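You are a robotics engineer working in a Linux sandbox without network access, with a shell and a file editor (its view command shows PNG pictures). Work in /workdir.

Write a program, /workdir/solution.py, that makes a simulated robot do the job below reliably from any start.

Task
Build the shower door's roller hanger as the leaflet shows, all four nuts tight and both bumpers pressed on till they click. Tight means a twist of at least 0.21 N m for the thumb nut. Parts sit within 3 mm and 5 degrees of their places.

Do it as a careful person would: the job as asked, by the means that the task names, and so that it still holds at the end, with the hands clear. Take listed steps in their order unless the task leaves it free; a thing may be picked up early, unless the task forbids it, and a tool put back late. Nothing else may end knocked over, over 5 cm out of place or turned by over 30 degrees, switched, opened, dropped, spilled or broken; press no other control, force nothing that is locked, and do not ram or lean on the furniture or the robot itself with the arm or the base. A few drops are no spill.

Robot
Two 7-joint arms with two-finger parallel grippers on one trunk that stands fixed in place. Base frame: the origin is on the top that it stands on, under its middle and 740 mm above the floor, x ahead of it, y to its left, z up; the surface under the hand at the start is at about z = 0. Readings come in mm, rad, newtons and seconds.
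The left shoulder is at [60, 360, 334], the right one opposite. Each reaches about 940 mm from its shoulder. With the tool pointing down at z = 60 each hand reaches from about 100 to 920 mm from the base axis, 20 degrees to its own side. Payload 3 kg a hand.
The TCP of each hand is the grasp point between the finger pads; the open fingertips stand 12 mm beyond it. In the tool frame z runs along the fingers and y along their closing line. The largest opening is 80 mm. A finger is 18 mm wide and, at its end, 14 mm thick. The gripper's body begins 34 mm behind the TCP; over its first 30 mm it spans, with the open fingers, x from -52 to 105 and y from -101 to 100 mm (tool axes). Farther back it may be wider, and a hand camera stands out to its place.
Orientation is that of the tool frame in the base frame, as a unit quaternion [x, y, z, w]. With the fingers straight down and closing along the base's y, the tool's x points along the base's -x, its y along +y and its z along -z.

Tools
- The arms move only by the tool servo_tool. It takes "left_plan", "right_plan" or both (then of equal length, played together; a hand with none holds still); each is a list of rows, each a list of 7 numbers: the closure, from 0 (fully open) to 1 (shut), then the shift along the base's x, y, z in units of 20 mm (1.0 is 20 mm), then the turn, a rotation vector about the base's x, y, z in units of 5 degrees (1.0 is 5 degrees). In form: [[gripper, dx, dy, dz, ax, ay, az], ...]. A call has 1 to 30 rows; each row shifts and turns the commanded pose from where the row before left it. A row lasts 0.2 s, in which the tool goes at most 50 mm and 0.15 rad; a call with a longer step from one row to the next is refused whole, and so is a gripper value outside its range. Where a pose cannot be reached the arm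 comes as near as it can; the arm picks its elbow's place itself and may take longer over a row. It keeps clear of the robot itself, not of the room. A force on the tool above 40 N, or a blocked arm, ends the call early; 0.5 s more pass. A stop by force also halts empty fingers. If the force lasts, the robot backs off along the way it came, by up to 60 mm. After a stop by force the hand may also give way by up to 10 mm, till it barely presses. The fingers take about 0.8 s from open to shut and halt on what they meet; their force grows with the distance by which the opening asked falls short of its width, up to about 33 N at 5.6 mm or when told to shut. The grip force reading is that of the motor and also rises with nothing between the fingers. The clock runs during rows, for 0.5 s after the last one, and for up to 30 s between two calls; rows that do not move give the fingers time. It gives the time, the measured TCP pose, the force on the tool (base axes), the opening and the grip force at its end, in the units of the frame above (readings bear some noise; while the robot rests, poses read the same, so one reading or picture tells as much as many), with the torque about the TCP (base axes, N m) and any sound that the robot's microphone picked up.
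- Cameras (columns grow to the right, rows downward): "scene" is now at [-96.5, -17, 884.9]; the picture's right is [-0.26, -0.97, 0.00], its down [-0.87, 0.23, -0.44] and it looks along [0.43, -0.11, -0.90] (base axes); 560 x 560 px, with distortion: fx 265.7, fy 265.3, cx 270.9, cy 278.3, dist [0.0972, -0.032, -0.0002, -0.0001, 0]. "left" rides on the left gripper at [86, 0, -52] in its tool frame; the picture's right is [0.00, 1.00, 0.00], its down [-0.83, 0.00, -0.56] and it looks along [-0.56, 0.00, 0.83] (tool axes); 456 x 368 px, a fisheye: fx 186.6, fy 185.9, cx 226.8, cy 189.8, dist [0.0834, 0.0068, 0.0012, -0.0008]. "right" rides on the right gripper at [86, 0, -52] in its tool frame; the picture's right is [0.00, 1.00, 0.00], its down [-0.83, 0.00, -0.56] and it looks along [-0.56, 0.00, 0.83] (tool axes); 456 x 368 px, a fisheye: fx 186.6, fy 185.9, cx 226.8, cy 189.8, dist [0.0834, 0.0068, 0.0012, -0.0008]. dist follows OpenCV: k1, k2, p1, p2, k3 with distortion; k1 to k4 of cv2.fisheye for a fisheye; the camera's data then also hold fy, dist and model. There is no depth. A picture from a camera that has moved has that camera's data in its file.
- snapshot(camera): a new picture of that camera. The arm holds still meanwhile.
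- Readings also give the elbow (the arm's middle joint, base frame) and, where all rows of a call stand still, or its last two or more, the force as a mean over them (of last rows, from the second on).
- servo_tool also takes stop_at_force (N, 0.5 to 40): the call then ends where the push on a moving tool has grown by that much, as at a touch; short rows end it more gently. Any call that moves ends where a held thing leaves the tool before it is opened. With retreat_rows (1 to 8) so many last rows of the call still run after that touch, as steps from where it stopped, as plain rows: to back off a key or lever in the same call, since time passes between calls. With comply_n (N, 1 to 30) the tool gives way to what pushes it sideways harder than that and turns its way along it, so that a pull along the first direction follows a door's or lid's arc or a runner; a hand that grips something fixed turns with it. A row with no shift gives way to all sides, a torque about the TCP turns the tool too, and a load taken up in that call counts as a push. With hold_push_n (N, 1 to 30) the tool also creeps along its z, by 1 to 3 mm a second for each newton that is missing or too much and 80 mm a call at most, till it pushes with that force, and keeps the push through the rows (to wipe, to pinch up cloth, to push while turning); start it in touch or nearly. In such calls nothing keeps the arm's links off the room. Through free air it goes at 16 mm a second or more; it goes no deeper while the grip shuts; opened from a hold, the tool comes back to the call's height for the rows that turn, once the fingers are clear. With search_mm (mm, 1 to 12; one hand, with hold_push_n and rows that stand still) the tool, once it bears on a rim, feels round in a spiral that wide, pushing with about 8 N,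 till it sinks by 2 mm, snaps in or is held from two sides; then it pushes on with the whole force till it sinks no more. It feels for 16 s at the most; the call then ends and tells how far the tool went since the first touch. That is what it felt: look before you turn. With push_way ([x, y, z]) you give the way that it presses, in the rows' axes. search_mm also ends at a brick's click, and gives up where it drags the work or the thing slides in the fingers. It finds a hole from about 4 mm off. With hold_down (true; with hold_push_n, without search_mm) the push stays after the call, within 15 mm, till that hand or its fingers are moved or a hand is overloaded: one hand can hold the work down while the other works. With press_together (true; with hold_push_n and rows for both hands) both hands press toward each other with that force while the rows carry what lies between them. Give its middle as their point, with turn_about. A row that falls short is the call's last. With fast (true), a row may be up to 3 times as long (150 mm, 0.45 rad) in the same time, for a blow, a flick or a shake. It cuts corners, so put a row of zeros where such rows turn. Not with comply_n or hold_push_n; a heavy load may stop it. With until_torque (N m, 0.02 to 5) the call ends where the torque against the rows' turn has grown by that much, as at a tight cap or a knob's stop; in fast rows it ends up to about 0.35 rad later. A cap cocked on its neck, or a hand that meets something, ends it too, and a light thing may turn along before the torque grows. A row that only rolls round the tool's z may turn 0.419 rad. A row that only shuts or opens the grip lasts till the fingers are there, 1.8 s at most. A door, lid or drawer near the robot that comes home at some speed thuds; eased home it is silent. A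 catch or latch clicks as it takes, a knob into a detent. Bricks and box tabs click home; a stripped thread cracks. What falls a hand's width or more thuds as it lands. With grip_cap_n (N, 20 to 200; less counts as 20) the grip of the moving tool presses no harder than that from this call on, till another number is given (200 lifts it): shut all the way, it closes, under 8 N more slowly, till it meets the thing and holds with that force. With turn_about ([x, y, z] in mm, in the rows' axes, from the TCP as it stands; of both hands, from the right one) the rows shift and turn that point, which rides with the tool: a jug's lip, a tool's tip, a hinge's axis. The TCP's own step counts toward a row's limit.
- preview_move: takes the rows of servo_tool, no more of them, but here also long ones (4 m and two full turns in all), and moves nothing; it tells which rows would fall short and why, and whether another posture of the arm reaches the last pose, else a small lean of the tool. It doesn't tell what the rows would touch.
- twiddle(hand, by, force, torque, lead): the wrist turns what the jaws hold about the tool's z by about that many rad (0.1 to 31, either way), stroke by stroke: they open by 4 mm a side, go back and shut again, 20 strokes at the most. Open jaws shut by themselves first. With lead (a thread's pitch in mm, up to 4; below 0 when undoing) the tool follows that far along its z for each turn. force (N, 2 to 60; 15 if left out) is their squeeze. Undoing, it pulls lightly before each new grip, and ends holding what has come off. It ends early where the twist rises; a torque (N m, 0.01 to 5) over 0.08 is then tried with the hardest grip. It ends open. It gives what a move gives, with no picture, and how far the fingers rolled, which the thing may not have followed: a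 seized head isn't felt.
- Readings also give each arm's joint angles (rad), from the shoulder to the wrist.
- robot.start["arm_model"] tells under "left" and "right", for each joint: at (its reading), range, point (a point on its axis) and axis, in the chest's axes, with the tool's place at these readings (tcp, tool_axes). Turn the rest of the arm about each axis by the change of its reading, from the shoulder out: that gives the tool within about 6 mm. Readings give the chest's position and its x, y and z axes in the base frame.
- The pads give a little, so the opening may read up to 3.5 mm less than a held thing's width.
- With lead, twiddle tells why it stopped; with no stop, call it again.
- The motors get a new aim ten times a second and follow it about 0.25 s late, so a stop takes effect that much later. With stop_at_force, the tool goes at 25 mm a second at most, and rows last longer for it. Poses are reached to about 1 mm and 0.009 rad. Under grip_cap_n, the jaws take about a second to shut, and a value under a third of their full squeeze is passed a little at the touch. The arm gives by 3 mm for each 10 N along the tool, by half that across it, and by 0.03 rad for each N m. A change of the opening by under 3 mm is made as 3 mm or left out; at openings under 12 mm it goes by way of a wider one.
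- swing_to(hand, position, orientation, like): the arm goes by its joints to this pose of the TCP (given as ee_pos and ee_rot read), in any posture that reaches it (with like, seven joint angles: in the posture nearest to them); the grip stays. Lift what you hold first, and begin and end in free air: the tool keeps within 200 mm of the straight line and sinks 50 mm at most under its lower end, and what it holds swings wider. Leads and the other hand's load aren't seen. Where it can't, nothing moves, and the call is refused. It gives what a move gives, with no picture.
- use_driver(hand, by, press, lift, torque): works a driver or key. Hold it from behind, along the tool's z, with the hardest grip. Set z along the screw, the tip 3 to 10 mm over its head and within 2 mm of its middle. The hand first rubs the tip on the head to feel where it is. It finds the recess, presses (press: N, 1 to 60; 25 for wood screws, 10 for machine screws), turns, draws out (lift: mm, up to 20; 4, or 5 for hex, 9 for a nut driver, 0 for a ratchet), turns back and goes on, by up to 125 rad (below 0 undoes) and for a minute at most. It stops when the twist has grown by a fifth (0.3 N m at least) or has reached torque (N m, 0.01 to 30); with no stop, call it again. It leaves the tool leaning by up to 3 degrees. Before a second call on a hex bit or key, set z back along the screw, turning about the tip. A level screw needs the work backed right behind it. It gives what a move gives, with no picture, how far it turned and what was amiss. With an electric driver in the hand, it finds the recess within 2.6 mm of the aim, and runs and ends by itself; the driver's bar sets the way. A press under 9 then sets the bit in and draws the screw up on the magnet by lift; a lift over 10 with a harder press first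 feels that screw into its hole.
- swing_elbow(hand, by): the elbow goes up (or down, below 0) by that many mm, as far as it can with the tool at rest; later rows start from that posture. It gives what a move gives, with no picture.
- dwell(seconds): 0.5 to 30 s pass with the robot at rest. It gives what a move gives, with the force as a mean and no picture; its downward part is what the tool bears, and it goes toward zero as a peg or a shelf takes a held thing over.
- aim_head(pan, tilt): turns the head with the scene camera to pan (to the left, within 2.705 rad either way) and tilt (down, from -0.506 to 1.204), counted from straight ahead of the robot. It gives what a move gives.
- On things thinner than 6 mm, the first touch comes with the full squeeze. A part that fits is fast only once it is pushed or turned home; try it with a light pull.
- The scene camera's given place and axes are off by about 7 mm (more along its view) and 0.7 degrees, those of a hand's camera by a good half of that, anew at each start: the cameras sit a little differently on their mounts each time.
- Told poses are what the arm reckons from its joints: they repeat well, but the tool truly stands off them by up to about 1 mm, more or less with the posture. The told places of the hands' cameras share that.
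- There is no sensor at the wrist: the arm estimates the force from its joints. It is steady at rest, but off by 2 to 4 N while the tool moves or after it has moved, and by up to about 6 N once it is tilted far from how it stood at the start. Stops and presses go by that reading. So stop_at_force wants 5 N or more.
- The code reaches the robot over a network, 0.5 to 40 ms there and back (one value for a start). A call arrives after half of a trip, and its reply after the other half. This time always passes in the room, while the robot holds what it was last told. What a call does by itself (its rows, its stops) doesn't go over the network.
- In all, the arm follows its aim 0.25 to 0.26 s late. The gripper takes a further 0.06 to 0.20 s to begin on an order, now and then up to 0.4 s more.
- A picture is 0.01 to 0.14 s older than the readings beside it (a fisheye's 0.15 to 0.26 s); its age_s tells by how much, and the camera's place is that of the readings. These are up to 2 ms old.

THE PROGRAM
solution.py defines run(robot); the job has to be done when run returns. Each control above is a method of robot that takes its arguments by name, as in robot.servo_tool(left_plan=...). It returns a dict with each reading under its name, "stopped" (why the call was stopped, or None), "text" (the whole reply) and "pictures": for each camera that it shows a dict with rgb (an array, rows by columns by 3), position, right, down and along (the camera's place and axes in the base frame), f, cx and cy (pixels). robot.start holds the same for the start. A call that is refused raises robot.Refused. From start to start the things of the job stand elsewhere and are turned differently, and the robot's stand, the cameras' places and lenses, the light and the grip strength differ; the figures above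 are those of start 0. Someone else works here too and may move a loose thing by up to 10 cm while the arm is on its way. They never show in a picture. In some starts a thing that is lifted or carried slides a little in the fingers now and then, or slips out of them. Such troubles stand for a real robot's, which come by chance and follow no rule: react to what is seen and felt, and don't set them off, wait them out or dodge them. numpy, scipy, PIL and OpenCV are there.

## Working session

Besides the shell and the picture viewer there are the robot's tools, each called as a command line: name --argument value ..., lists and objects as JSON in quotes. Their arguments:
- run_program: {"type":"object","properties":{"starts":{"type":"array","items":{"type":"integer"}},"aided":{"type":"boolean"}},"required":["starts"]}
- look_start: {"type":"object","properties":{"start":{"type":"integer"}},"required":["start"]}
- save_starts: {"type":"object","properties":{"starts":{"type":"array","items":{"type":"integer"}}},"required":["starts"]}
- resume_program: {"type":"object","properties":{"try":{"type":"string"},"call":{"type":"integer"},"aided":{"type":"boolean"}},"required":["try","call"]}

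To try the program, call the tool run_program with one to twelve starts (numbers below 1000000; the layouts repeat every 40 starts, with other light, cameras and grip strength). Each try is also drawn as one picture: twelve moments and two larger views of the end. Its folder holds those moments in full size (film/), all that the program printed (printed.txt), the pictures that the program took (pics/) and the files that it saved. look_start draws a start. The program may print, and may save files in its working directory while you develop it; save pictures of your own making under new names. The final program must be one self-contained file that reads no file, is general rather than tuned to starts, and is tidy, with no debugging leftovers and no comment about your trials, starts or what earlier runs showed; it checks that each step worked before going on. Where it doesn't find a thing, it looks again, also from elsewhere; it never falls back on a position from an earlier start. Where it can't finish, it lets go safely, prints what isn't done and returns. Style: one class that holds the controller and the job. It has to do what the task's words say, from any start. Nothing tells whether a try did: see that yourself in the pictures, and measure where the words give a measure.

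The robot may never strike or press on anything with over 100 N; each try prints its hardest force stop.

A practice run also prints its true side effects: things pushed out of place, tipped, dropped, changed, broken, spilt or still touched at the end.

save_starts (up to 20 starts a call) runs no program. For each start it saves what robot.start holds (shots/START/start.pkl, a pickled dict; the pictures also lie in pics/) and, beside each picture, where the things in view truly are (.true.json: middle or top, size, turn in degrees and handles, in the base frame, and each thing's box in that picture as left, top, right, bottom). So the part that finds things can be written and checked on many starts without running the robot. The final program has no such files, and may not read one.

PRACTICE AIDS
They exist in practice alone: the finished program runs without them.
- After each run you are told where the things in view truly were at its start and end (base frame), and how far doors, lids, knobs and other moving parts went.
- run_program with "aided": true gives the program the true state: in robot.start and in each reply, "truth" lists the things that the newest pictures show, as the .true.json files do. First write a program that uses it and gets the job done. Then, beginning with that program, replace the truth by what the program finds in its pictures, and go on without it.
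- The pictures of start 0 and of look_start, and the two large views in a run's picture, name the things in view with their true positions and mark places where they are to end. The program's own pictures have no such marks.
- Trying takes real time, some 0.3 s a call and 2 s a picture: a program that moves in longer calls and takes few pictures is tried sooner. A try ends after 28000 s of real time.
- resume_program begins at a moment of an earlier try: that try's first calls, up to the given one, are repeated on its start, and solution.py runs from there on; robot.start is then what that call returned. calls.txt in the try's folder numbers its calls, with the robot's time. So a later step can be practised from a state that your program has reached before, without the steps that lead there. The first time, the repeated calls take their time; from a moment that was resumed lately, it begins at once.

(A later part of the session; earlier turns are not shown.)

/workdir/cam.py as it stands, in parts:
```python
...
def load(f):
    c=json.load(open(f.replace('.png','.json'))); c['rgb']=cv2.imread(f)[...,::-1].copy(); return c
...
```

```bash
cd /workdir; ls; ls src tmp runs; cat src/a_head.py; cat src/b_motion.py
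```

```text
base.py
cam.py
ex1.py
ex2.py
ex3.py
ex4.py
ex5.py
ex6.py
pics
runs
shots
solution.py
src
start0
tmp
runs:
002_start1
004_start0
005_start0
006_start0
007_start0
008_start0
009_start0
010_start0
011_start0

src:
a_head.py
b_motion.py

tmp:
a.png
fk.py
platefit.py
reach.py
stats.py
studs.py
x0.pkl
"""Builds the shower door's roller hanger: bushes, rollers, washers and nuts on the axle studs;
gasket, sleeves, clamp bar and nuts on the clamp studs; a bumper on each pin.

Lengths are in mm and angles in rad. A tool pose is (x, y, z, yaw, lean): the fingers close along
a level line that yaw turns about the vertical, and lean tips the tool about that line (above 0:
the hand camera goes up). Yaw is not wrapped, so it also tells how far the wrist is wound.
"""
from types import SimpleNamespace

import cv2
import numpy as np
from scipy.optimize import least_squares, minimize
from scipy.spatial.transform import Rotation

DEG = np.pi / 180
TAU = 2 * np.pi
UP = np.array([0.0, 0.0, 1.0])
HANDS = ("left", "right")

PLATE = SimpleNamespace(half=(56.0, 120.0), corner=14.5, top=8.0, under=3.5)
LEAFLET = SimpleNamespace(half=(97.0, 210.0), top=266.0, foot=9.0, slope=58.4 * DEG)

TRAVEL_Z = 90.0
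LOOK_BACK = 45.0
ROBOT_MARGIN = 12.0


def unit(v):
    return v / np.maximum(np.linalg.norm(v, axis=-1, keepdims=True), 1e-9)


def wrap(angle, period=TAU):
    return (angle + period / 2) % period - period / 2


def heading(yaw):
    return np.array([np.cos(yaw), np.sin(yaw), 0.0])


def turned(yaw):
    return Rotation.from_rotvec(yaw * UP).as_matrix()


def tool_axes(poses):
    """The tool's axes, as the columns of a matrix, for one pose or many."""
    poses = np.asarray(poses, float)
    cy, sy, cl, sl = np.cos(poses[..., 3]), np.sin(poses[..., 3]), np.cos(poses[..., 4]), np.sin(poses[..., 4])
    x = np.stack([-cy * cl, -sy * cl, sl], -1)
    y = np.stack([-sy, cy, 0 * cy], -1)
    return np.stack([x, y, np.cross(x, y)], -1)


def shifted(poses, offset):
    poses = np.array(poses, float)
    poses[..., :3] += offset
    return poses


def backed(poses, distance):
    return shifted(poses, -tool_axes(poses)[..., 2] * np.asarray(distance)[..., None])


def raised(poses, height):
    """Backed along the fingers till the TCP is at least that high."""
    poses = np.asarray(poses, float)
    return backed(poses, np.maximum(height - poses[..., 2], 0) / np.cos(poses[..., 4]))


def prism(place, yaw, half, radius, top):
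    """An upright obstacle: a rectangle of these half sizes, grown by the radius."""
    return np.array([place[0], place[1], yaw, half[0], half[1], radius, top], float)


def prism_distance(points, prisms):
    """From each point to each prism; the prisms' index comes last."""
    x, y, yaw, half_x, half_y, radius, top = np.asarray(prisms, float).reshape(-1, 7).T
    dx, dy = points[..., :1] - x, points[..., 1:2] - y
    along = np.maximum(np.abs(dx * np.cos(yaw) + dy * np.sin(yaw)) - half_x, 0)
    across = np.maximum(np.abs(dy * np.cos(yaw) - dx * np.sin(yaw)) - half_y, 0)
    side, above = np.hypot(along, across) - radius, points[..., 2:] - top
    return np.hypot(np.maximum(side, 0), np.maximum(above, 0)) + np.minimum(np.maximum(side, above), 0)


def hand_spheres(opening):
    """Spheres (x, y, z, radius) in the tool frame that fill the fingers, hand, camera and wrist."""
    pad = opening / 2
    half = [(x, pad + y, 9, 3) for x in (-6, 0, 6) for y in (3, 11)]
    half += [(0, pad + 9, -1, 9), (0, pad + 12, -13, 11), (0, pad + 15, -25, 12)]
    half += [(x, y, -50, 16) for x in (-10, 10) for y in (14, 38, 62, 85)]
    half += [(0, y, -80, 29) for y in (15, 45, 73)]
    half += [(-44, y, z, 9) for y in (7, 22) for z in (-54, -80)]
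    whole = half + [(x, -y, z, r) for x, y, z, r in half]
    whole += [(92, 0, -64, 19), (60, 0, -82, 9), (45, 45, -135, 28), (0, 0, -145, 46), (0, 0, -190, 48), (0, 0, -235, 50)]
    return np.array(whole, float)


class HangerBuilder:
    """The controller and the job."""

    def __init__(self, robot):
        self.robot = robot
        self.reading = dict(robot.start)
        self.chest = np.array(robot.start["chest position"], float)
        self.arm = {hand: SimpleNamespace(**{key: np.array(value) for key, value in model.items()})
                    for hand, model in robot.start["arm_model"].items()}
        self.closure = dict.fromkeys(HANDS, 0.0)
        self.mount_error = {camera: np.zeros(6) for camera in (*HANDS, "scene")}
        self.plate = {}
        self.leaflet = None
        self.things = []
        self.stands = []
        self.sounds = ""

    # ------------------------------------------------------------------ readings and rows

    def call(self, control, **arguments):
        reply = getattr(self.robot, control)(**arguments)
        self.reading.update(reply)
        return reply

    def joints(self, hand):
        return np.array(self.reading[hand + "_joint angles"], float)

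    def opening(self, hand):
        return float(self.reading[hand + "_gripper_width"])

    def axes(self, hand):
        return Rotation.from_quat(self.reading[hand + "_ee_rot"]).as_matrix()

    def pose(self, hand):
        axes, q = self.axes(hand), self.joints(hand)
        wound = self.sense(hand) * (q[0] + q[2] - q[4] * np.cos(q[5]) - q[6])
        yaw = wound + wrap(np.arctan2(-axes[0, 1], axes[1, 1]) - wound)
        return np.array([*self.reading[hand + "_ee_pos"], yaw, np.arctan2(axes[2, 0], -axes[2, 2])])

    def row(self, hand, shift=(0, 0, 0), turn=(0, 0, 0)):
        return [self.closure[hand], *(float(v) / 20 for v in shift), *(float(v) / (5 * DEG) for v in turn)]

    def rows_through(self, hand, poses):
        places = np.vstack([self.pose(hand)[:3], poses[:, :3]])
        turns = Rotation.from_matrix(np.concatenate([self.axes(hand)[None], tool_axes(poses)]))
        return [self.row(hand, shift, turn)
                for shift, turn in zip(np.diff(places, axis=0), (turns[1:] * turns[:-1].inv()).as_rotvec())]

    def play(self, hand, rows, **options):
        for first in range(0, len(rows), 30):
            reply = self.call("servo_tool", **{hand + "_plan": rows[first:first + 30]}, **options)
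            if reply["stopped"]:
                break
        return reply

    def path(self, hand, stops, step, turn, start=None):
        """Poses from stop to stop; long legs arc round the shoulder instead of cutting by it."""
        centre = self.shoulder(hand)[:2]
        start = self.pose(hand) if start is None else start
        poses = []
        for stop in stops:
            ends = np.array([start, stop], float)
            radius = np.linalg.norm(ends[:, :2] - centre, axis=1)
            bearing = np.arctan2(ends[:, 1] - centre[1], ends[:, 0] - centre[0])
            length = np.linalg.norm(ends[1, :3] - ends[0, :3])
            arcs = np.linalg.norm(ends[1, :2] - ends[0, :2]) > 120
            if arcs:
                length = np.linalg.norm([np.ptp(radius), np.ptp(bearing) * radius.max(), np.ptp(ends[:, 2])])
            count = int(max(1, np.ceil(length / step), np.ceil(np.linalg.norm(ends[1, 3:] - ends[0, 3:]) / turn)))
            leg = np.linspace(*ends, count + 1)[1:]
            if arcs:
                radius, bearing = np.linspace(*radius, count + 1)[1:], np.linspace(*bearing, count + 1)[1:]
                leg[:, :2] = centre + radius[:, None] * np.c_[np.cos(bearing), np.sin(bearing)]
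            poses.append(leg)
            start = ends[1]
        return np.vstack(poses)

    def glide(self, hand, *stops, step=45.0, still=0, **options):
        rows = self.rows_through(hand, self.path(hand, stops, step, 0.13))
        return self.play(hand, rows + [self.row(hand)] * still, **options)

    def set_opening(self, hand, opening):
        self.closure[hand] = float(np.clip(1 - opening / 80, 0, 1))

    def grip(self, hand, opening, **options):
        self.set_opening(hand, opening)
        return self.play(hand, [self.row(hand)], **options)

    # ------------------------------------------------------------------ kinematics and clearance

    def shoulder(self, hand):
        return self.arm[hand].point[0] + self.chest

    def sense(self, hand):
        return np.sign(self.arm[hand].axis[0][2])

    def bearing(self, hand, places):
        offset = np.asarray(places, float)[..., :2] - self.shoulder(hand)[:2]
        return np.arctan2(offset[..., 1], offset[..., 0])

    def forward(self, hand, q):
        """For many postures: points on the joints' axes, those axes, the TCP and the tool's axes."""
        arm = self.arm[hand]
        turn, shift = np.tile(np.eye(3), (len(q), 1, 1)), np.tile(self.chest, (len(q), 1))
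        points, axes = [], []
        for point, axis, angle in zip(arm.point, unit(arm.axis), (q - arm.at).T):
            points.append(turn @ point + shift)
            axes.append(turn @ axis)
            turn = turn @ Rotation.from_rotvec(angle[:, None] * axis).as_matrix()
            shift = points[-1] - turn @ point
        return np.stack(points, 1), np.stack(axes, 1), turn @ arm.tcp + shift, turn @ arm.tool_axes.T

    def posture(self, hand, poses):
        """Joint angles with the elbow on top, and how far they stay from their limits (below 0: out of reach)."""
        axes, sense = tool_axes(poses), self.sense(hand)
        bearing = self.bearing(hand, poses[:, :3] - 200 * axes[..., 2])
        q = np.tile([0, 0.4, 0, 2.1, 0, 0.8, 0], (len(poses), 1))
        q[:, 0], q[:, 6] = sense * bearing, sense * (bearing - poses[:, 3])
        for _ in range(20):
            points, spins, tcp, now = self.forward(hand, q)
            turn = Rotation.from_matrix(axes @ now.transpose(0, 2, 1)).as_rotvec()
            error = np.hstack([(poses[:, :3] - tcp) / 300, turn])
            jacobian = np.concatenate([np.cross(spins, tcp[:, None] - points) / 300, spins], 2)
            jacobian[:, 2] = 0
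            normal = jacobian.transpose(0, 2, 1) @ jacobian + 2e-3 * np.eye(6)
            change = (jacobian @ np.linalg.solve(normal, error[..., None]))[..., 0]
            q += change / np.maximum(1, np.abs(change).max(1, keepdims=True) / 0.5)
        low, high = self.arm[hand].range.T
        slack = np.minimum(q - low, high - q)
        slack[:, 3] = np.minimum(slack[:, 3], q[:, 3] - 0.65)
        return q, np.where(np.linalg.norm(error, axis=1) < 0.01, slack.min(1), -1.0)

    def arm_spheres(self, hand, q):
        """Spheres that fill the upper arm (the first seven) and the forearm, for many postures."""
        points, axes, _, _ = self.forward(hand, q)
        shoulder, upper, elbow, wrist, flange = (points[:, i] for i in (1, 2, 3, 4, 6))
        fore = elbow + (wrist - elbow) - axes[:, 4] * np.sum((wrist - elbow) * axes[:, 4], -1, keepdims=True)
        centres = [shoulder + side * axes[:, 1] for side in (-70, 0, 70)]
        centres += [shoulder + share * (upper - shoulder) for share in (0.25, 0.5, 0.75, 1.0)]
        centres += [elbow + side * axes[:, 3] for side in (-55, 55)]
        centres += [fore + share * (wrist - fore) for share in (0.0, 0.25, 0.5, 0.75, 1.0)]
        centres += [wrist + side * axes[:, 5] for side in (-55, 55)]
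        return np.stack(centres, 1), np.array([60.0] * 14 + [48.0] * 2)

    def robot_prisms(self):
        prisms = [prism((0, 0), 0, (0, 0), 50, 45), prism((10, 0), 0, (40, 20), 5, 110),
                  prism((-20, 0), 0, (10, 0), 22, 900)]
        for hand in HANDS:
            foot = self.shoulder(hand)
            prisms += [prism(foot, 0, (0, 0), 58, 390), prism(foot - [40, 0, 0], 0, (40, 0), 72, 80),
                       prism(foot - [70, 0, 0], 0, (65, 74), 20, 18)]
        return prisms

    def leaflet_distance(self, points):
        x, y, yaw = self.leaflet
        foot = np.array([x, y, LEAFLET.foot])
        outline = prism(foot + LEAFLET.half[0] * heading(yaw), yaw, LEAFLET.half, 0, LEAFLET.top)
        normal = np.cos(LEAFLET.slope) * UP - np.sin(LEAFLET.slope) * heading(yaw)
        return np.maximum(prism_distance(points, outline)[..., 0], (points - foot) @ normal)

    def clearance(self, hand, poses, opening, prisms=()):
        """For each pose: the joints' slack and the gaps to the robot itself, the leaflet and the given things."""
        q, slack = self.posture(hand, poses)
        spheres = hand_spheres(opening)
        centres = poses[:, None, :3] + spheres[:, :3] @ tool_axes(poses).transpose(0, 2, 1)
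        arm, arm_radii = self.arm_spheres(hand, q)
        moving, radii = np.concatenate([centres, arm[:, 7:]], 1), np.r_[spheres[:, 3], arm_radii[7:]]
        other = HANDS[hand == "left"]
        parked, parked_radii = self.arm_spheres(other, self.joints(other)[None])
        to_parked = np.linalg.norm(moving[:, :, None] - parked[0], axis=-1) - parked_radii
        to_robot = np.minimum(to_parked.min(-1), prism_distance(moving, self.robot_prisms()).min(-1)) - radii
        to_own = np.linalg.norm(centres[:, :, None] - arm[:, None, :7], axis=-1).min(-1) - 60 - spheres[:, 3]
        to_things = moving[..., 2] + np.where(radii < 10, 20, 0)
        if len(prisms):
            to_things = np.minimum(to_things, prism_distance(moving, prisms).min(-1))
        to_leaflet = self.leaflet_distance(moving) - radii if self.leaflet is not None else np.full_like(to_robot, 99)
        return SimpleNamespace(slack=slack, robot=np.minimum(to_robot.min(1), to_own.min(1)),
                               leaflet=to_leaflet.min(1), things=(to_things - radii).min(1))

    def reachable(self, hand, stops):
        """Whether the robot itself finds that the arm can follow these stops from where it is."""
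        for coarse in (1.0, 1.5, 2.5):
            poses = self.path(hand, stops, 70 * coarse, 0.45 * coarse)
            if len(poses) <= 30:
                break
        try:
            return "fall short" not in self.robot.preview_move(**{hand + "_plan": self.rows_through(hand, poses)})["text"]
        except self.robot.Refused:
            return False
```

```bash
cd /workdir; cat cam.py; cat base.py; cat tmp/platefit.py; cat tmp/reach.py
```

```text
import numpy as np, cv2, json, pickle
def project(c, P):
    P=np.asarray(P,float); d=P-np.asarray(c['position'])
    x=d@np.asarray(c['right']); y=d@np.asarray(c['down']); z=d@np.asarray(c['along'])
    k=c['dist']
    if c['model']=='fisheye':
        r=np.hypot(x,y); th=np.arctan2(r,z); t2=th*th
        td=th*(1+t2*(k[0]+t2*(k[1]+t2*(k[2]+t2*k[3]))))
        s=td/np.maximum(r,1e-9); u=x*s; v=y*s
    else:
        z=np.maximum(z,1e-3); a=x/z;b=y/z; r2=a*a+b*b; s=1+r2*(k[0]+r2*(k[1]+r2*k[4]))
        u=a*s+2*k[2]*a*b+k[3]*(r2+2*a*a); v=b*s+k[2]*(r2+2*b*b)+2*k[3]*a*b
    return np.stack([c['cx']+c['f']*u,c['cy']+c['fy']*v],-1)
def plane(c,o,ex,ey,w,h,res):
    u,v=np.meshgrid((np.arange(int(w/res))+.5)*res-w/2,(np.arange(int(h/res))+.5)*res-h/2)
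    P=np.asarray(o,float)+u[...,None]*np.asarray(ex,float)+v[...,None]*np.asarray(ey,float)
    m=project(c,P).astype(np.float32)
    return cv2.remap(c['rgb'],m[...,0],m[...,1],cv2.INTER_CUBIC)
def load(f):
    c=json.load(open(f.replace('.png','.json'))); c['rgb']=cv2.imread(f)[...,::-1].copy(); return c
def save(f,im): cv2.imwrite(f,np.ascontiguousarray(im[...,::-1]))
from scipy.optimize import least_squares
def tri(obs,x0):
    r=least_squares(lambda P: np.concatenate([project(c,P)-np.array(uv) for c,uv in obs]),np.array(x0,float))
    return r.x.round(1), np.abs(r.fun).max().round(1)
import numpy as np, cv2, pickle
from scipy.spatial.transform import Rotation as Rot
DOWN = Rot.from_quat([0, 1, 0, 0])
def pose(yaw=0, pitch=0):
    return Rot.from_euler('z', yaw, degrees=True) * Rot.from_euler('y', pitch, degrees=True) * DOWN
class B:
    def __init__(s, robot):
        s.r = robot; s.st = dict(robot.start); s.g = {'left': 0., 'right': 0.}; s.n = 0
    def up(s, r):
        s.st.update(r); s.last = r; return r
    def p(s, h): return np.array(s.st[h + '_ee_pos'], float)
    def R(s, h): return Rot.from_quat(s.st[h + '_ee_rot'])
    def rows(s, h, p, R=None, step=40, g=None, n=None):
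        d = np.array(p, float) - s.p(h)
        w = (R * s.R(h).inv()).as_rotvec() if R is not None else np.zeros(3)
        n = n or int(max(1, np.ceil(np.linalg.norm(d) / step), np.ceil(np.linalg.norm(w) / .14)))
        if g is not None: s.g[h] = g
        return [[s.g[h], *(d / n / 20), *(np.degrees(w) / n / 5)] for _ in range(n)]
    def servo(s, h, rows, **k):
        for i in range(0, len(rows), 30):
            r = s.up(s.r.servo_tool(**{h + '_plan': [[float(v) for v in x] for x in rows[i:i + 30]]}, **k))
            if r['stopped']: break
        return r
    def go(s, h, p, R=None, step=40, g=None, **k):
        r = s.servo(h, s.rows(h, p, R, step, g), **k)
        print('go', h, np.round(p, 1), '->', s.p(h), 'err', np.round(s.p(h) - p, 1), 'rot', None if R is None else round(np.degrees((R * s.R(h).inv()).magnitude()), 2), r['stopped'], 't', r['t'], 'F', r[h + '_wrist_force'])
        return r
    def snap(s, c, name=None):
        r = s.up(s.r.snapshot(camera=c))
        if name:
            pickle.dump({k: v for k, v in r.items()}, open(name + '.pkl', 'wb'))
        return r
    def look(s, h, name):
        s.up(s.r.dwell(seconds=0.5)); r = s.r.snapshot(camera=h); r = dict(r); r.update({k: v for k, v in s.st.items() if k.startswith(h)})
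        pickle.dump(r, open(name + '.pkl', 'wb')); return r
    def fine(s, h, p, R, tol=.3, n=5):
        for i in range(n):
            e = np.array(p) - s.p(h)
            if np.abs(e[:2]).max() < tol and abs(e[2]) < .6: break
            s.servo(h, s.rows(h, p, R, n=1) + [[s.g[h],0,0,0,0,0,0]])
        print('fine', i, (s.p(h) - p).round(1))
    def say(s, tag, h='left'):
        r = s.last
        extra = [l for l in r['text'].split('\n') if not l.startswith(('left_', 'right_', 'chest', 'head', 't:', 'left joints', 'right joints'))]
        print(tag, 't', r['t'], s.p(h), 'F', r[h + '_wrist_force'], 'T', r[h + '_ft_torque'], 'w', r[h + '_gripper_width'], 'gf', r[h + '_grasp_force'], r['stopped'], extra, [k for k in r if not k.startswith(('left_','right_','chest','head','t','left joints','pictures','stopped'))])
    def grip(s, h, w, **k):
        s.g[h] = 1 - w / 80; s.servo(h, [[s.g[h],0,0,0,0,0,0]], **k); s.say('grip %g' % w, h)
    def near(s, name, p):
        T = [t for t in s.last.get('truth', []) if t['name'] == name]
        if T: t = min(T, key=lambda t: np.linalg.norm(np.array(t['centre'][:2]) - p[:2])); print('   truth', name, t['centre'], t['yaw'], t['tilt']); return t
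import sys; sys.path.insert(0,'/workdir')
from cam import *
from scipy.spatial.transform import Rotation as Rot
L=lambda n,h='left': pickle.load(open(f'runs/007_start0/{n}.pkl','rb'))['pictures'][h]
def corr(c,d):
    M=np.stack([c['right'],c['down'],c['along']],1); M=Rot.from_matrix(M).as_matrix()
    c=dict(c); c['position']=c['position']+M@d[:3]; M=M@Rot.from_rotvec(np.array(d[3:6])/100).as_matrix()
    c['right'],c['down'],c['along']=M.T; return c
def outline(a,b,r):
    P=[];N=[]
    for s in np.linspace(-1,1,40):
        for g in (1,-1): P.append((g*a,s*(b-r)));N.append((g,0))
    for s in np.linspace(-1,1,16):
        for g in (1,-1): P.append((s*(a-r),g*b));N.append((0,g))
    for t in (np.arange(24)+.5)*np.pi/12:
        n=np.array([np.cos(t),np.sin(t)]); P.append(np.sign(n)*[a-r,b-r]+r*n);N.append(n)
    return np.array(P),np.array(N)
def model(x,c):
    P,N=outline(*x[3:6]); R=np.array([[np.cos(x[2]),-np.sin(x[2])],[np.sin(x[2]),np.cos(x[2])]])
    P=P@R.T+x[:2];N=N@R.T
    near=((c['position'][:2]-P)*N).sum(1)>0
    return np.c_[P,np.where(near,0,x[6])],np.c_[N,0*N[:,0]],near
names=[f'plate{i}' for i in range(13)]
V=[L(n) for n in names]; np.set_printoptions(suppress=True,linewidth=150)
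for v in V:
    for k in ('position','right','down','along'): v[k]=np.array(v[k])
x=np.array([331,-52,0,56,122,14,5,0]+[0]*6,float)
for it,rng in enumerate([8,6,4,3,2,2]):
    obs=[]
    for v in V:
        c=corr(v,x[8:]); P,N,near=model(x,c); u=project(c,P); t=project(c,P+np.cross([0,0,1],N)*.1)-u; n=np.c_[t[:,1],-t[:,0]]; n/=np.linalg.norm(n,axis=1)[:,None]
        n*=np.sign(((project(c,P+N*.1)-u)*n).sum(1))[:,None]
        s=np.arange(-rng-1,rng+1.01,.25); g=cv2.GaussianBlur(v['rgb'].astype(np.float32).mean(2),(0,0),.8)
        m=(u[:,None]+s[None,:,None]*n[:,None]).astype(np.float32); pr=cv2.remap(g,m[...,0],m[...,1],cv2.INTER_CUBIC)
        d=pr[:,4:]-pr[:,:-4]; k=d[:,1:-1].argmax(1)+1; i=np.arange(len(k)); a,b,e=d[i,k-1],d[i,k],d[i,k+1]
        off=s[2:-2][k]+.25*np.clip(.5*(a-e)/(a-2*b+e-1e-9),-1,1)
        ok=(b>8)&(np.hypot(u[:,0]-228,u[:,1]-184)<205)&(u[:,1]>5)&(u[:,1]<240)&(pr[:,0]<75)
        obs.append((ok,u+off[:,None]*n,n,near))
    def res(x):
        out=[]
        for v,(ok,q,n,near) in zip(V,obs):
            c=corr(v,x[8:]); P,_,_=model(x,c); out.append((((project(c,P)-q)*n).sum(1)+x[7])[ok])
        return out
    r=least_squares(lambda x:np.concatenate(res(x)),x,loss='soft_l1',f_scale=.3); x=r.x
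    print(x.round(2),np.median(np.abs(r.fun)).round(3))
print([np.median(np.abs(a)).round(2) for a in res(x)])
print('near/far',[ (np.mean(a[o[3][o[0]]]).round(2),np.mean(a[~o[3][o[0]]]).round(2)) for a,o in zip(res(x),obs) if o[3][o[0]].any()])
pickle.dump(x,open('tmp/x0.pkl','wb'))
import json,numpy as np
rows=[]
for i in range(40):
    th={}
    for c in ['scene','left','right']:
        for t in json.load(open(f'shots/{i}/pics/000_{c}.true.json'))['things']:
            th[(t['name'],tuple(t['centre']))]=t
    for t in th.values():
        p=np.array(t['centre'][:2]); dl=np.hypot(*(p-[60,360])); dr=np.hypot(*(p-[60,-360]))
        rows.append((min(dl,dr),max(dl,dr),i,t['name'],t['centre']))
rows.sort()
print(sum(r[0]<280 for r in rows),len(rows))
for r in rows:
    if (r[0]<280 and r[1]>740) or r[0]<190 or r[4][0]<80: print(round(r[0]),round(r[1]),*r[2:])
```

View /workdir/start0/pics/000_scene.png

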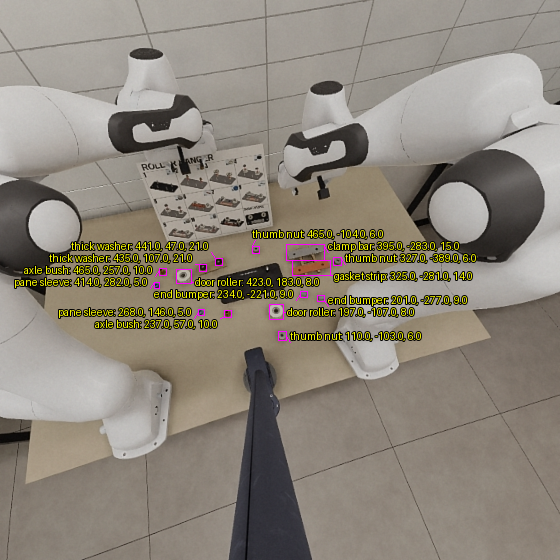

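```bash
cd /workdir; ls runs/004_start0 runs/004_start0/pics runs/005_start0 runs/005_start0/pics runs/006_start0 runs/007_start0 runs/008_start0 runs/011_start0; cat ex6.py; cat shots/0/pics/000_scene.true.json | head -c 1500; cat shots/0/pics/000_left.json
```

```text
runs/004_start0:
calls.txt
film
film.png
leaf0_-70.pkl
leaf0_130.pkl
leaf0_230.pkl
leaf0_30.pkl
leaf1_-70.pkl
leaf1_130.pkl
leaf1_230.pkl
leaf1_30.pkl
leaf2_-70.pkl
leaf2_130.pkl
leaf2_230.pkl
leaf2_30.pkl
p0.pkl
p1.pkl
p2.pkl
p3.pkl
p4.pkl
pics
printed.txt
s.pkl
solution.py

runs/004_start0/pics:
000_left.json
000_left.png
000_right.json
000_right.png
000_scene.json
000_scene.png
005_left.json
005_left.png
007_left.json
007_left.png
009_left.json
009_left.png
011_left.json
011_left.png
014_left.json
014_left.png
016_left.json
016_left.png
018_left.json
018_left.png
020_left.json
020_left.png
023_left.json
023_left.png
025_left.json
025_left.png
027_left.json
027_left.png
029_left.json
029_left.png
032_left.json
032_left.png
034_left.json
034_left.png
036_left.json
036_left.png
038_left.json
038_left.png
042_left.json
042_left.png
044_scene.json
044_scene.png

runs/005_start0:
calls.txt
film
film.png
leaf00.pkl
leaf01.pkl
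leaf02.pkl
leaf03.pkl
leaf10.pkl
leaf11.pkl
leaf12.pkl
leaf13.pkl
leaf20.pkl
leaf21.pkl
leaf22.pkl
leaf23.pkl
pics
printed.txt
solution.py

runs/005_start0/pics:
000_left.json
000_left.png
000_right.json
000_right.png
000_scene.json
000_scene.png
005_left.json
005_left.png
007_left.json
007_left.png
009_left.json
009_left.png
011_left.json
011_left.png
013_left.json
013_left.png
016_left.json
016_left.png
018_left.json
018_left.png
020_left.json
020_left.png
022_left.json
022_left.png
024_left.json
024_left.png
027_left.json
027_left.png
029_left.json
029_left.png

runs/006_start0:
calls.txt
film
film.png
hand_front.pkl
hand_side.pkl
part0a.pkl
part0b.pkl
part1a.pkl
part1b.pkl
part2a.pkl
part2b.pkl
part3a.pkl
part3b.pkl
pics
plate0.pkl
plate1.pkl
plate2.pkl
plate3.pkl
plate4.pkl
plate5.pkl
plate6.pkl
plate7.pkl
plate8.pkl
printed.txt
rpart0a.pkl
rpart0b.pkl
rpart1a.pkl
rpart1b.pkl
rpart2a.pkl
rpart2b.pkl
rpart3a.pkl
rpart3b.pkl
rpart4a.pkl
rpart4b.pkl
rpart5a.pkl
rpart5b.pkl
solution.py

runs/007_start0:
bump0a.pkl
bump0b.pkl
bump1a.pkl
bump1b.pkl
bump2a.pkl
bump2b.pkl
calls.txt
film
film.png
mid.pkl
pics
plate0.pkl
plate1.pkl
plate10.pkl
plate11.pkl
plate12.pkl
plate2.pkl
plate3.pkl
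plate4.pkl
plate5.pkl
plate6.pkl
plate7.pkl
plate8.pkl
plate9.pkl
pole0.pkl
pole1.pkl
printed.txt
roomL.pkl
roomR.pkl
solution.py
x.pkl

runs/008_start0:
axle bush_done.pkl
axle bush_over.pkl
axle bush_pre.pkl
calls.txt
door roller_done.pkl
door roller_over.pkl
door roller_pre.pkl
end.pkl
film
film.png
hand_back.pkl
nut_on.pkl
nut_tw0.pkl
nut_tw1.pkl
nut_tw2.pkl
nut_tw3.pkl
pics
printed.txt
solution.py
thick washer_done.pkl
thick washer_over.pkl
thick washer_pre.pkl
thumb nut_over.pkl
thumb nut_pre.pkl
x.pkl

runs/011_start0:
calls.txt
film
film.png
pics
printed.txt
solution.py
def run(robot):
    b = B(robot); h='left'; S=[355.6,20]
    b.g[h]=1-35/80
    def roll(a,step,**k):
        n=int(np.ceil(abs(a)/step)); d=a/n; R0=b.R(h); T0=np.array(b.st['left_ft_torque'])
        r=b.servo(h,[[b.g[h],0,0,0,0,0,np.degrees(d)/5]]*n,**k)
        print('roll',a,k,'went',(b.R(h)*R0.inv()).as_rotvec()[2].round(3),'STOP' if r['stopped'] else '-',(r['left_ft_torque']-T0).round(2),r['left_gripper_width'],r['left_grasp_force'],r['t'])
    def truth():
        r=robot.snapshot(camera=h); b.last=r; b.near('thumb nut',S); b.near('hanger plate',S)
    roll(4.5,.41); b.servo(h,[[b.g[h],0,0,.25,0,0,0]])
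    for t in (.1,.15,.2,.2): roll(-.2,.04,until_torque=t)
    for cap in (20,200):
        for t in (.15,.2,.25,.3,.35,.4,.5,.6):
            b.g[h]=1; b.servo(h,[[1,0,0,0,0,0,0]],grip_cap_n=cap)
            roll(-.2,.04,until_torque=t)
            b.g[h]=1-33/80; b.servo(h,[[b.g[h],0,0,0,0,0,0]])
        truth()
    for t in (.1,.15,.2,.25,.3,.35,.4,.5):
        b.g[h]=1; b.servo(h,[[1,0,0,0,0,0,0]])
        roll(.12,.02,until_torque=t); s=b.last['stopped']
        b.g[h]=1-33/80; b.servo(h,[[b.g[h],0,0,0,0,0,0]]); truth()
        if not s: break
{"time_s": 0.0, "things": [{"name": "gasket strip", "centre": [325.0, -281.0, 14.0], "size": [140.0, 32.0, 4.0], "yaw": -91.0, "tilt": 0, "foot_top_z": [12.0, 16.0], "box": [292, 260, 330, 275]}, {"name": "clamp bar", "centre": [395.0, -283.0, 15.0], "size": [140.0, 32.0, 6.0], "yaw": -91.0, "tilt": 0, "foot_top_z": [12.0, 18.0], "box": [286, 244, 324, 260]}, {"name": "axle bush", "centre": [465.0, 257.0, 10.0], "size": [22.0, 22.0, 20.0], "yaw": -117.0, "tilt": 0, "foot_top_z": [0.0, 20.0], "box": [159, 268, 166, 275]}, {"name": "door roller", "centre": [423.0, 183.0, 8.0], "size": [50.0, 50.0, 16.0], "yaw": 113.0, "tilt": 0, "foot_top_z": [0.0, 16.0], "box": [176, 269, 191, 283]}, {"name": "thick washer", "centre": [435.0, 107.0, 21.0], "size": [27.0, 27.0, 5.0], "yaw": -84.0, "tilt": 0, "foot_top_z": [18.0, 23.0], "box": [199, 264, 206, 271]}, {"name": "pane sleeve", "centre": [414.0, 282.0, 5.0], "size": [18.0, 18.0, 10.0], "yaw": 167.0, "tilt": 0, "foot_top_z": [0.0, 10.0], "box": [154, 282, 159, 288]}, {"name": "axle bush", "centre": [237.0, 57.0, 10.0], "size": [22.0, 22.0, 20.0], "yaw": -16.0, "tilt": 0, "foot_top_z": [0.0, 20.0], "box": [224, 310, 231, 317]}, {"name": "door roller", "centre": [197.0, -107.0, 8.0], "size":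 [50.0, 50.0, 16.0], "yaw": 2.0, "tilt": 0, "foot_top_z": [0.0, 16.0], "box": [269, 304, 283, 319]}, {"name": "thick washer", "centre": [441.0, 47.0, 21.0], "size": [27.0, 27.0, 5.0], "yaw": -84.0, "tilt": 0, "foot_top_z": [18.0, 23.0], "box": [215, {"position": [557.2, 54.8, 342.0], "right": [-0.0005, 1.0, -0.0004], "down": [0.8268, 0.0007, 0.5625], "along": [0.5625, -0.0, -0.8268], "f": 186.6, "cx": 226.8, "cy": 189.8, "fy": 185.9, "dist": [0.0834, 0.0068, 0.0012, -0.0008], "model": "fisheye", "age_s": 0.217}
```

```bash
cd /workdir; cat > tmp/m.py <<'E'
import sys,pickle,cv2,numpy as np
def sheet(fs,out,cols=3,h='left',scale=1.0):
    ims=[]
    for f in fs:
        if f.endswith('.pkl'):
            p=pickle.load(open(f,'rb'))['pictures']; im=list(p.values())[0]['rgb'][...,::-1].copy()
        else: im=cv2.imread(f)
        if scale!=1: im=cv2.resize(im,None,fx=scale,fy=scale,interpolation=cv2.INTER_CUBIC)
        cv2.putText(im,f.split('/')[-1],(3,14),0,.5,(0,0,255),1); ims.append(im)
    H=max(i.shape[0] for i in ims);W=max(i.shape[1] for i in ims)
    ims=[cv2.copyMakeBorder(i,0,H-i.shape[0],0,W-i.shape[1],0) for i in ims]
    while len(ims)%cols: ims.append(np.zeros_like(ims[0]))
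    cv2.imwrite(out,np.vstack([np.hstack(ims[i:i+cols]) for i in range(0,len(ims),cols)]))
if __name__=='__main__': sheet(sys.argv[4:],sys.argv[1],int(sys.argv[2]),scale=float(sys.argv[3]))
E
python3 tmp/m.py tmp/a.png 4 1 runs/008_start0/axle*_{pre,over,done}.pkl runs/008_start0/door*_{pre,over,done}.pkl runs/008_start0/thick*_{pre,over,done}.pkl runs/008_start0/thumb*_{pre,over}.pkl runs/008_start0/nut_on.pkl
python3 tmp/m.py tmp/b.png 4 1 runs/007_start0/{bump0a,bump0b,bump1a,bump2a,mid,plate0,plate5,plate9}.pkl runs/006_start0/rpart{0a,1a,2a,3b}.pkl
```

```text
(no output)
```

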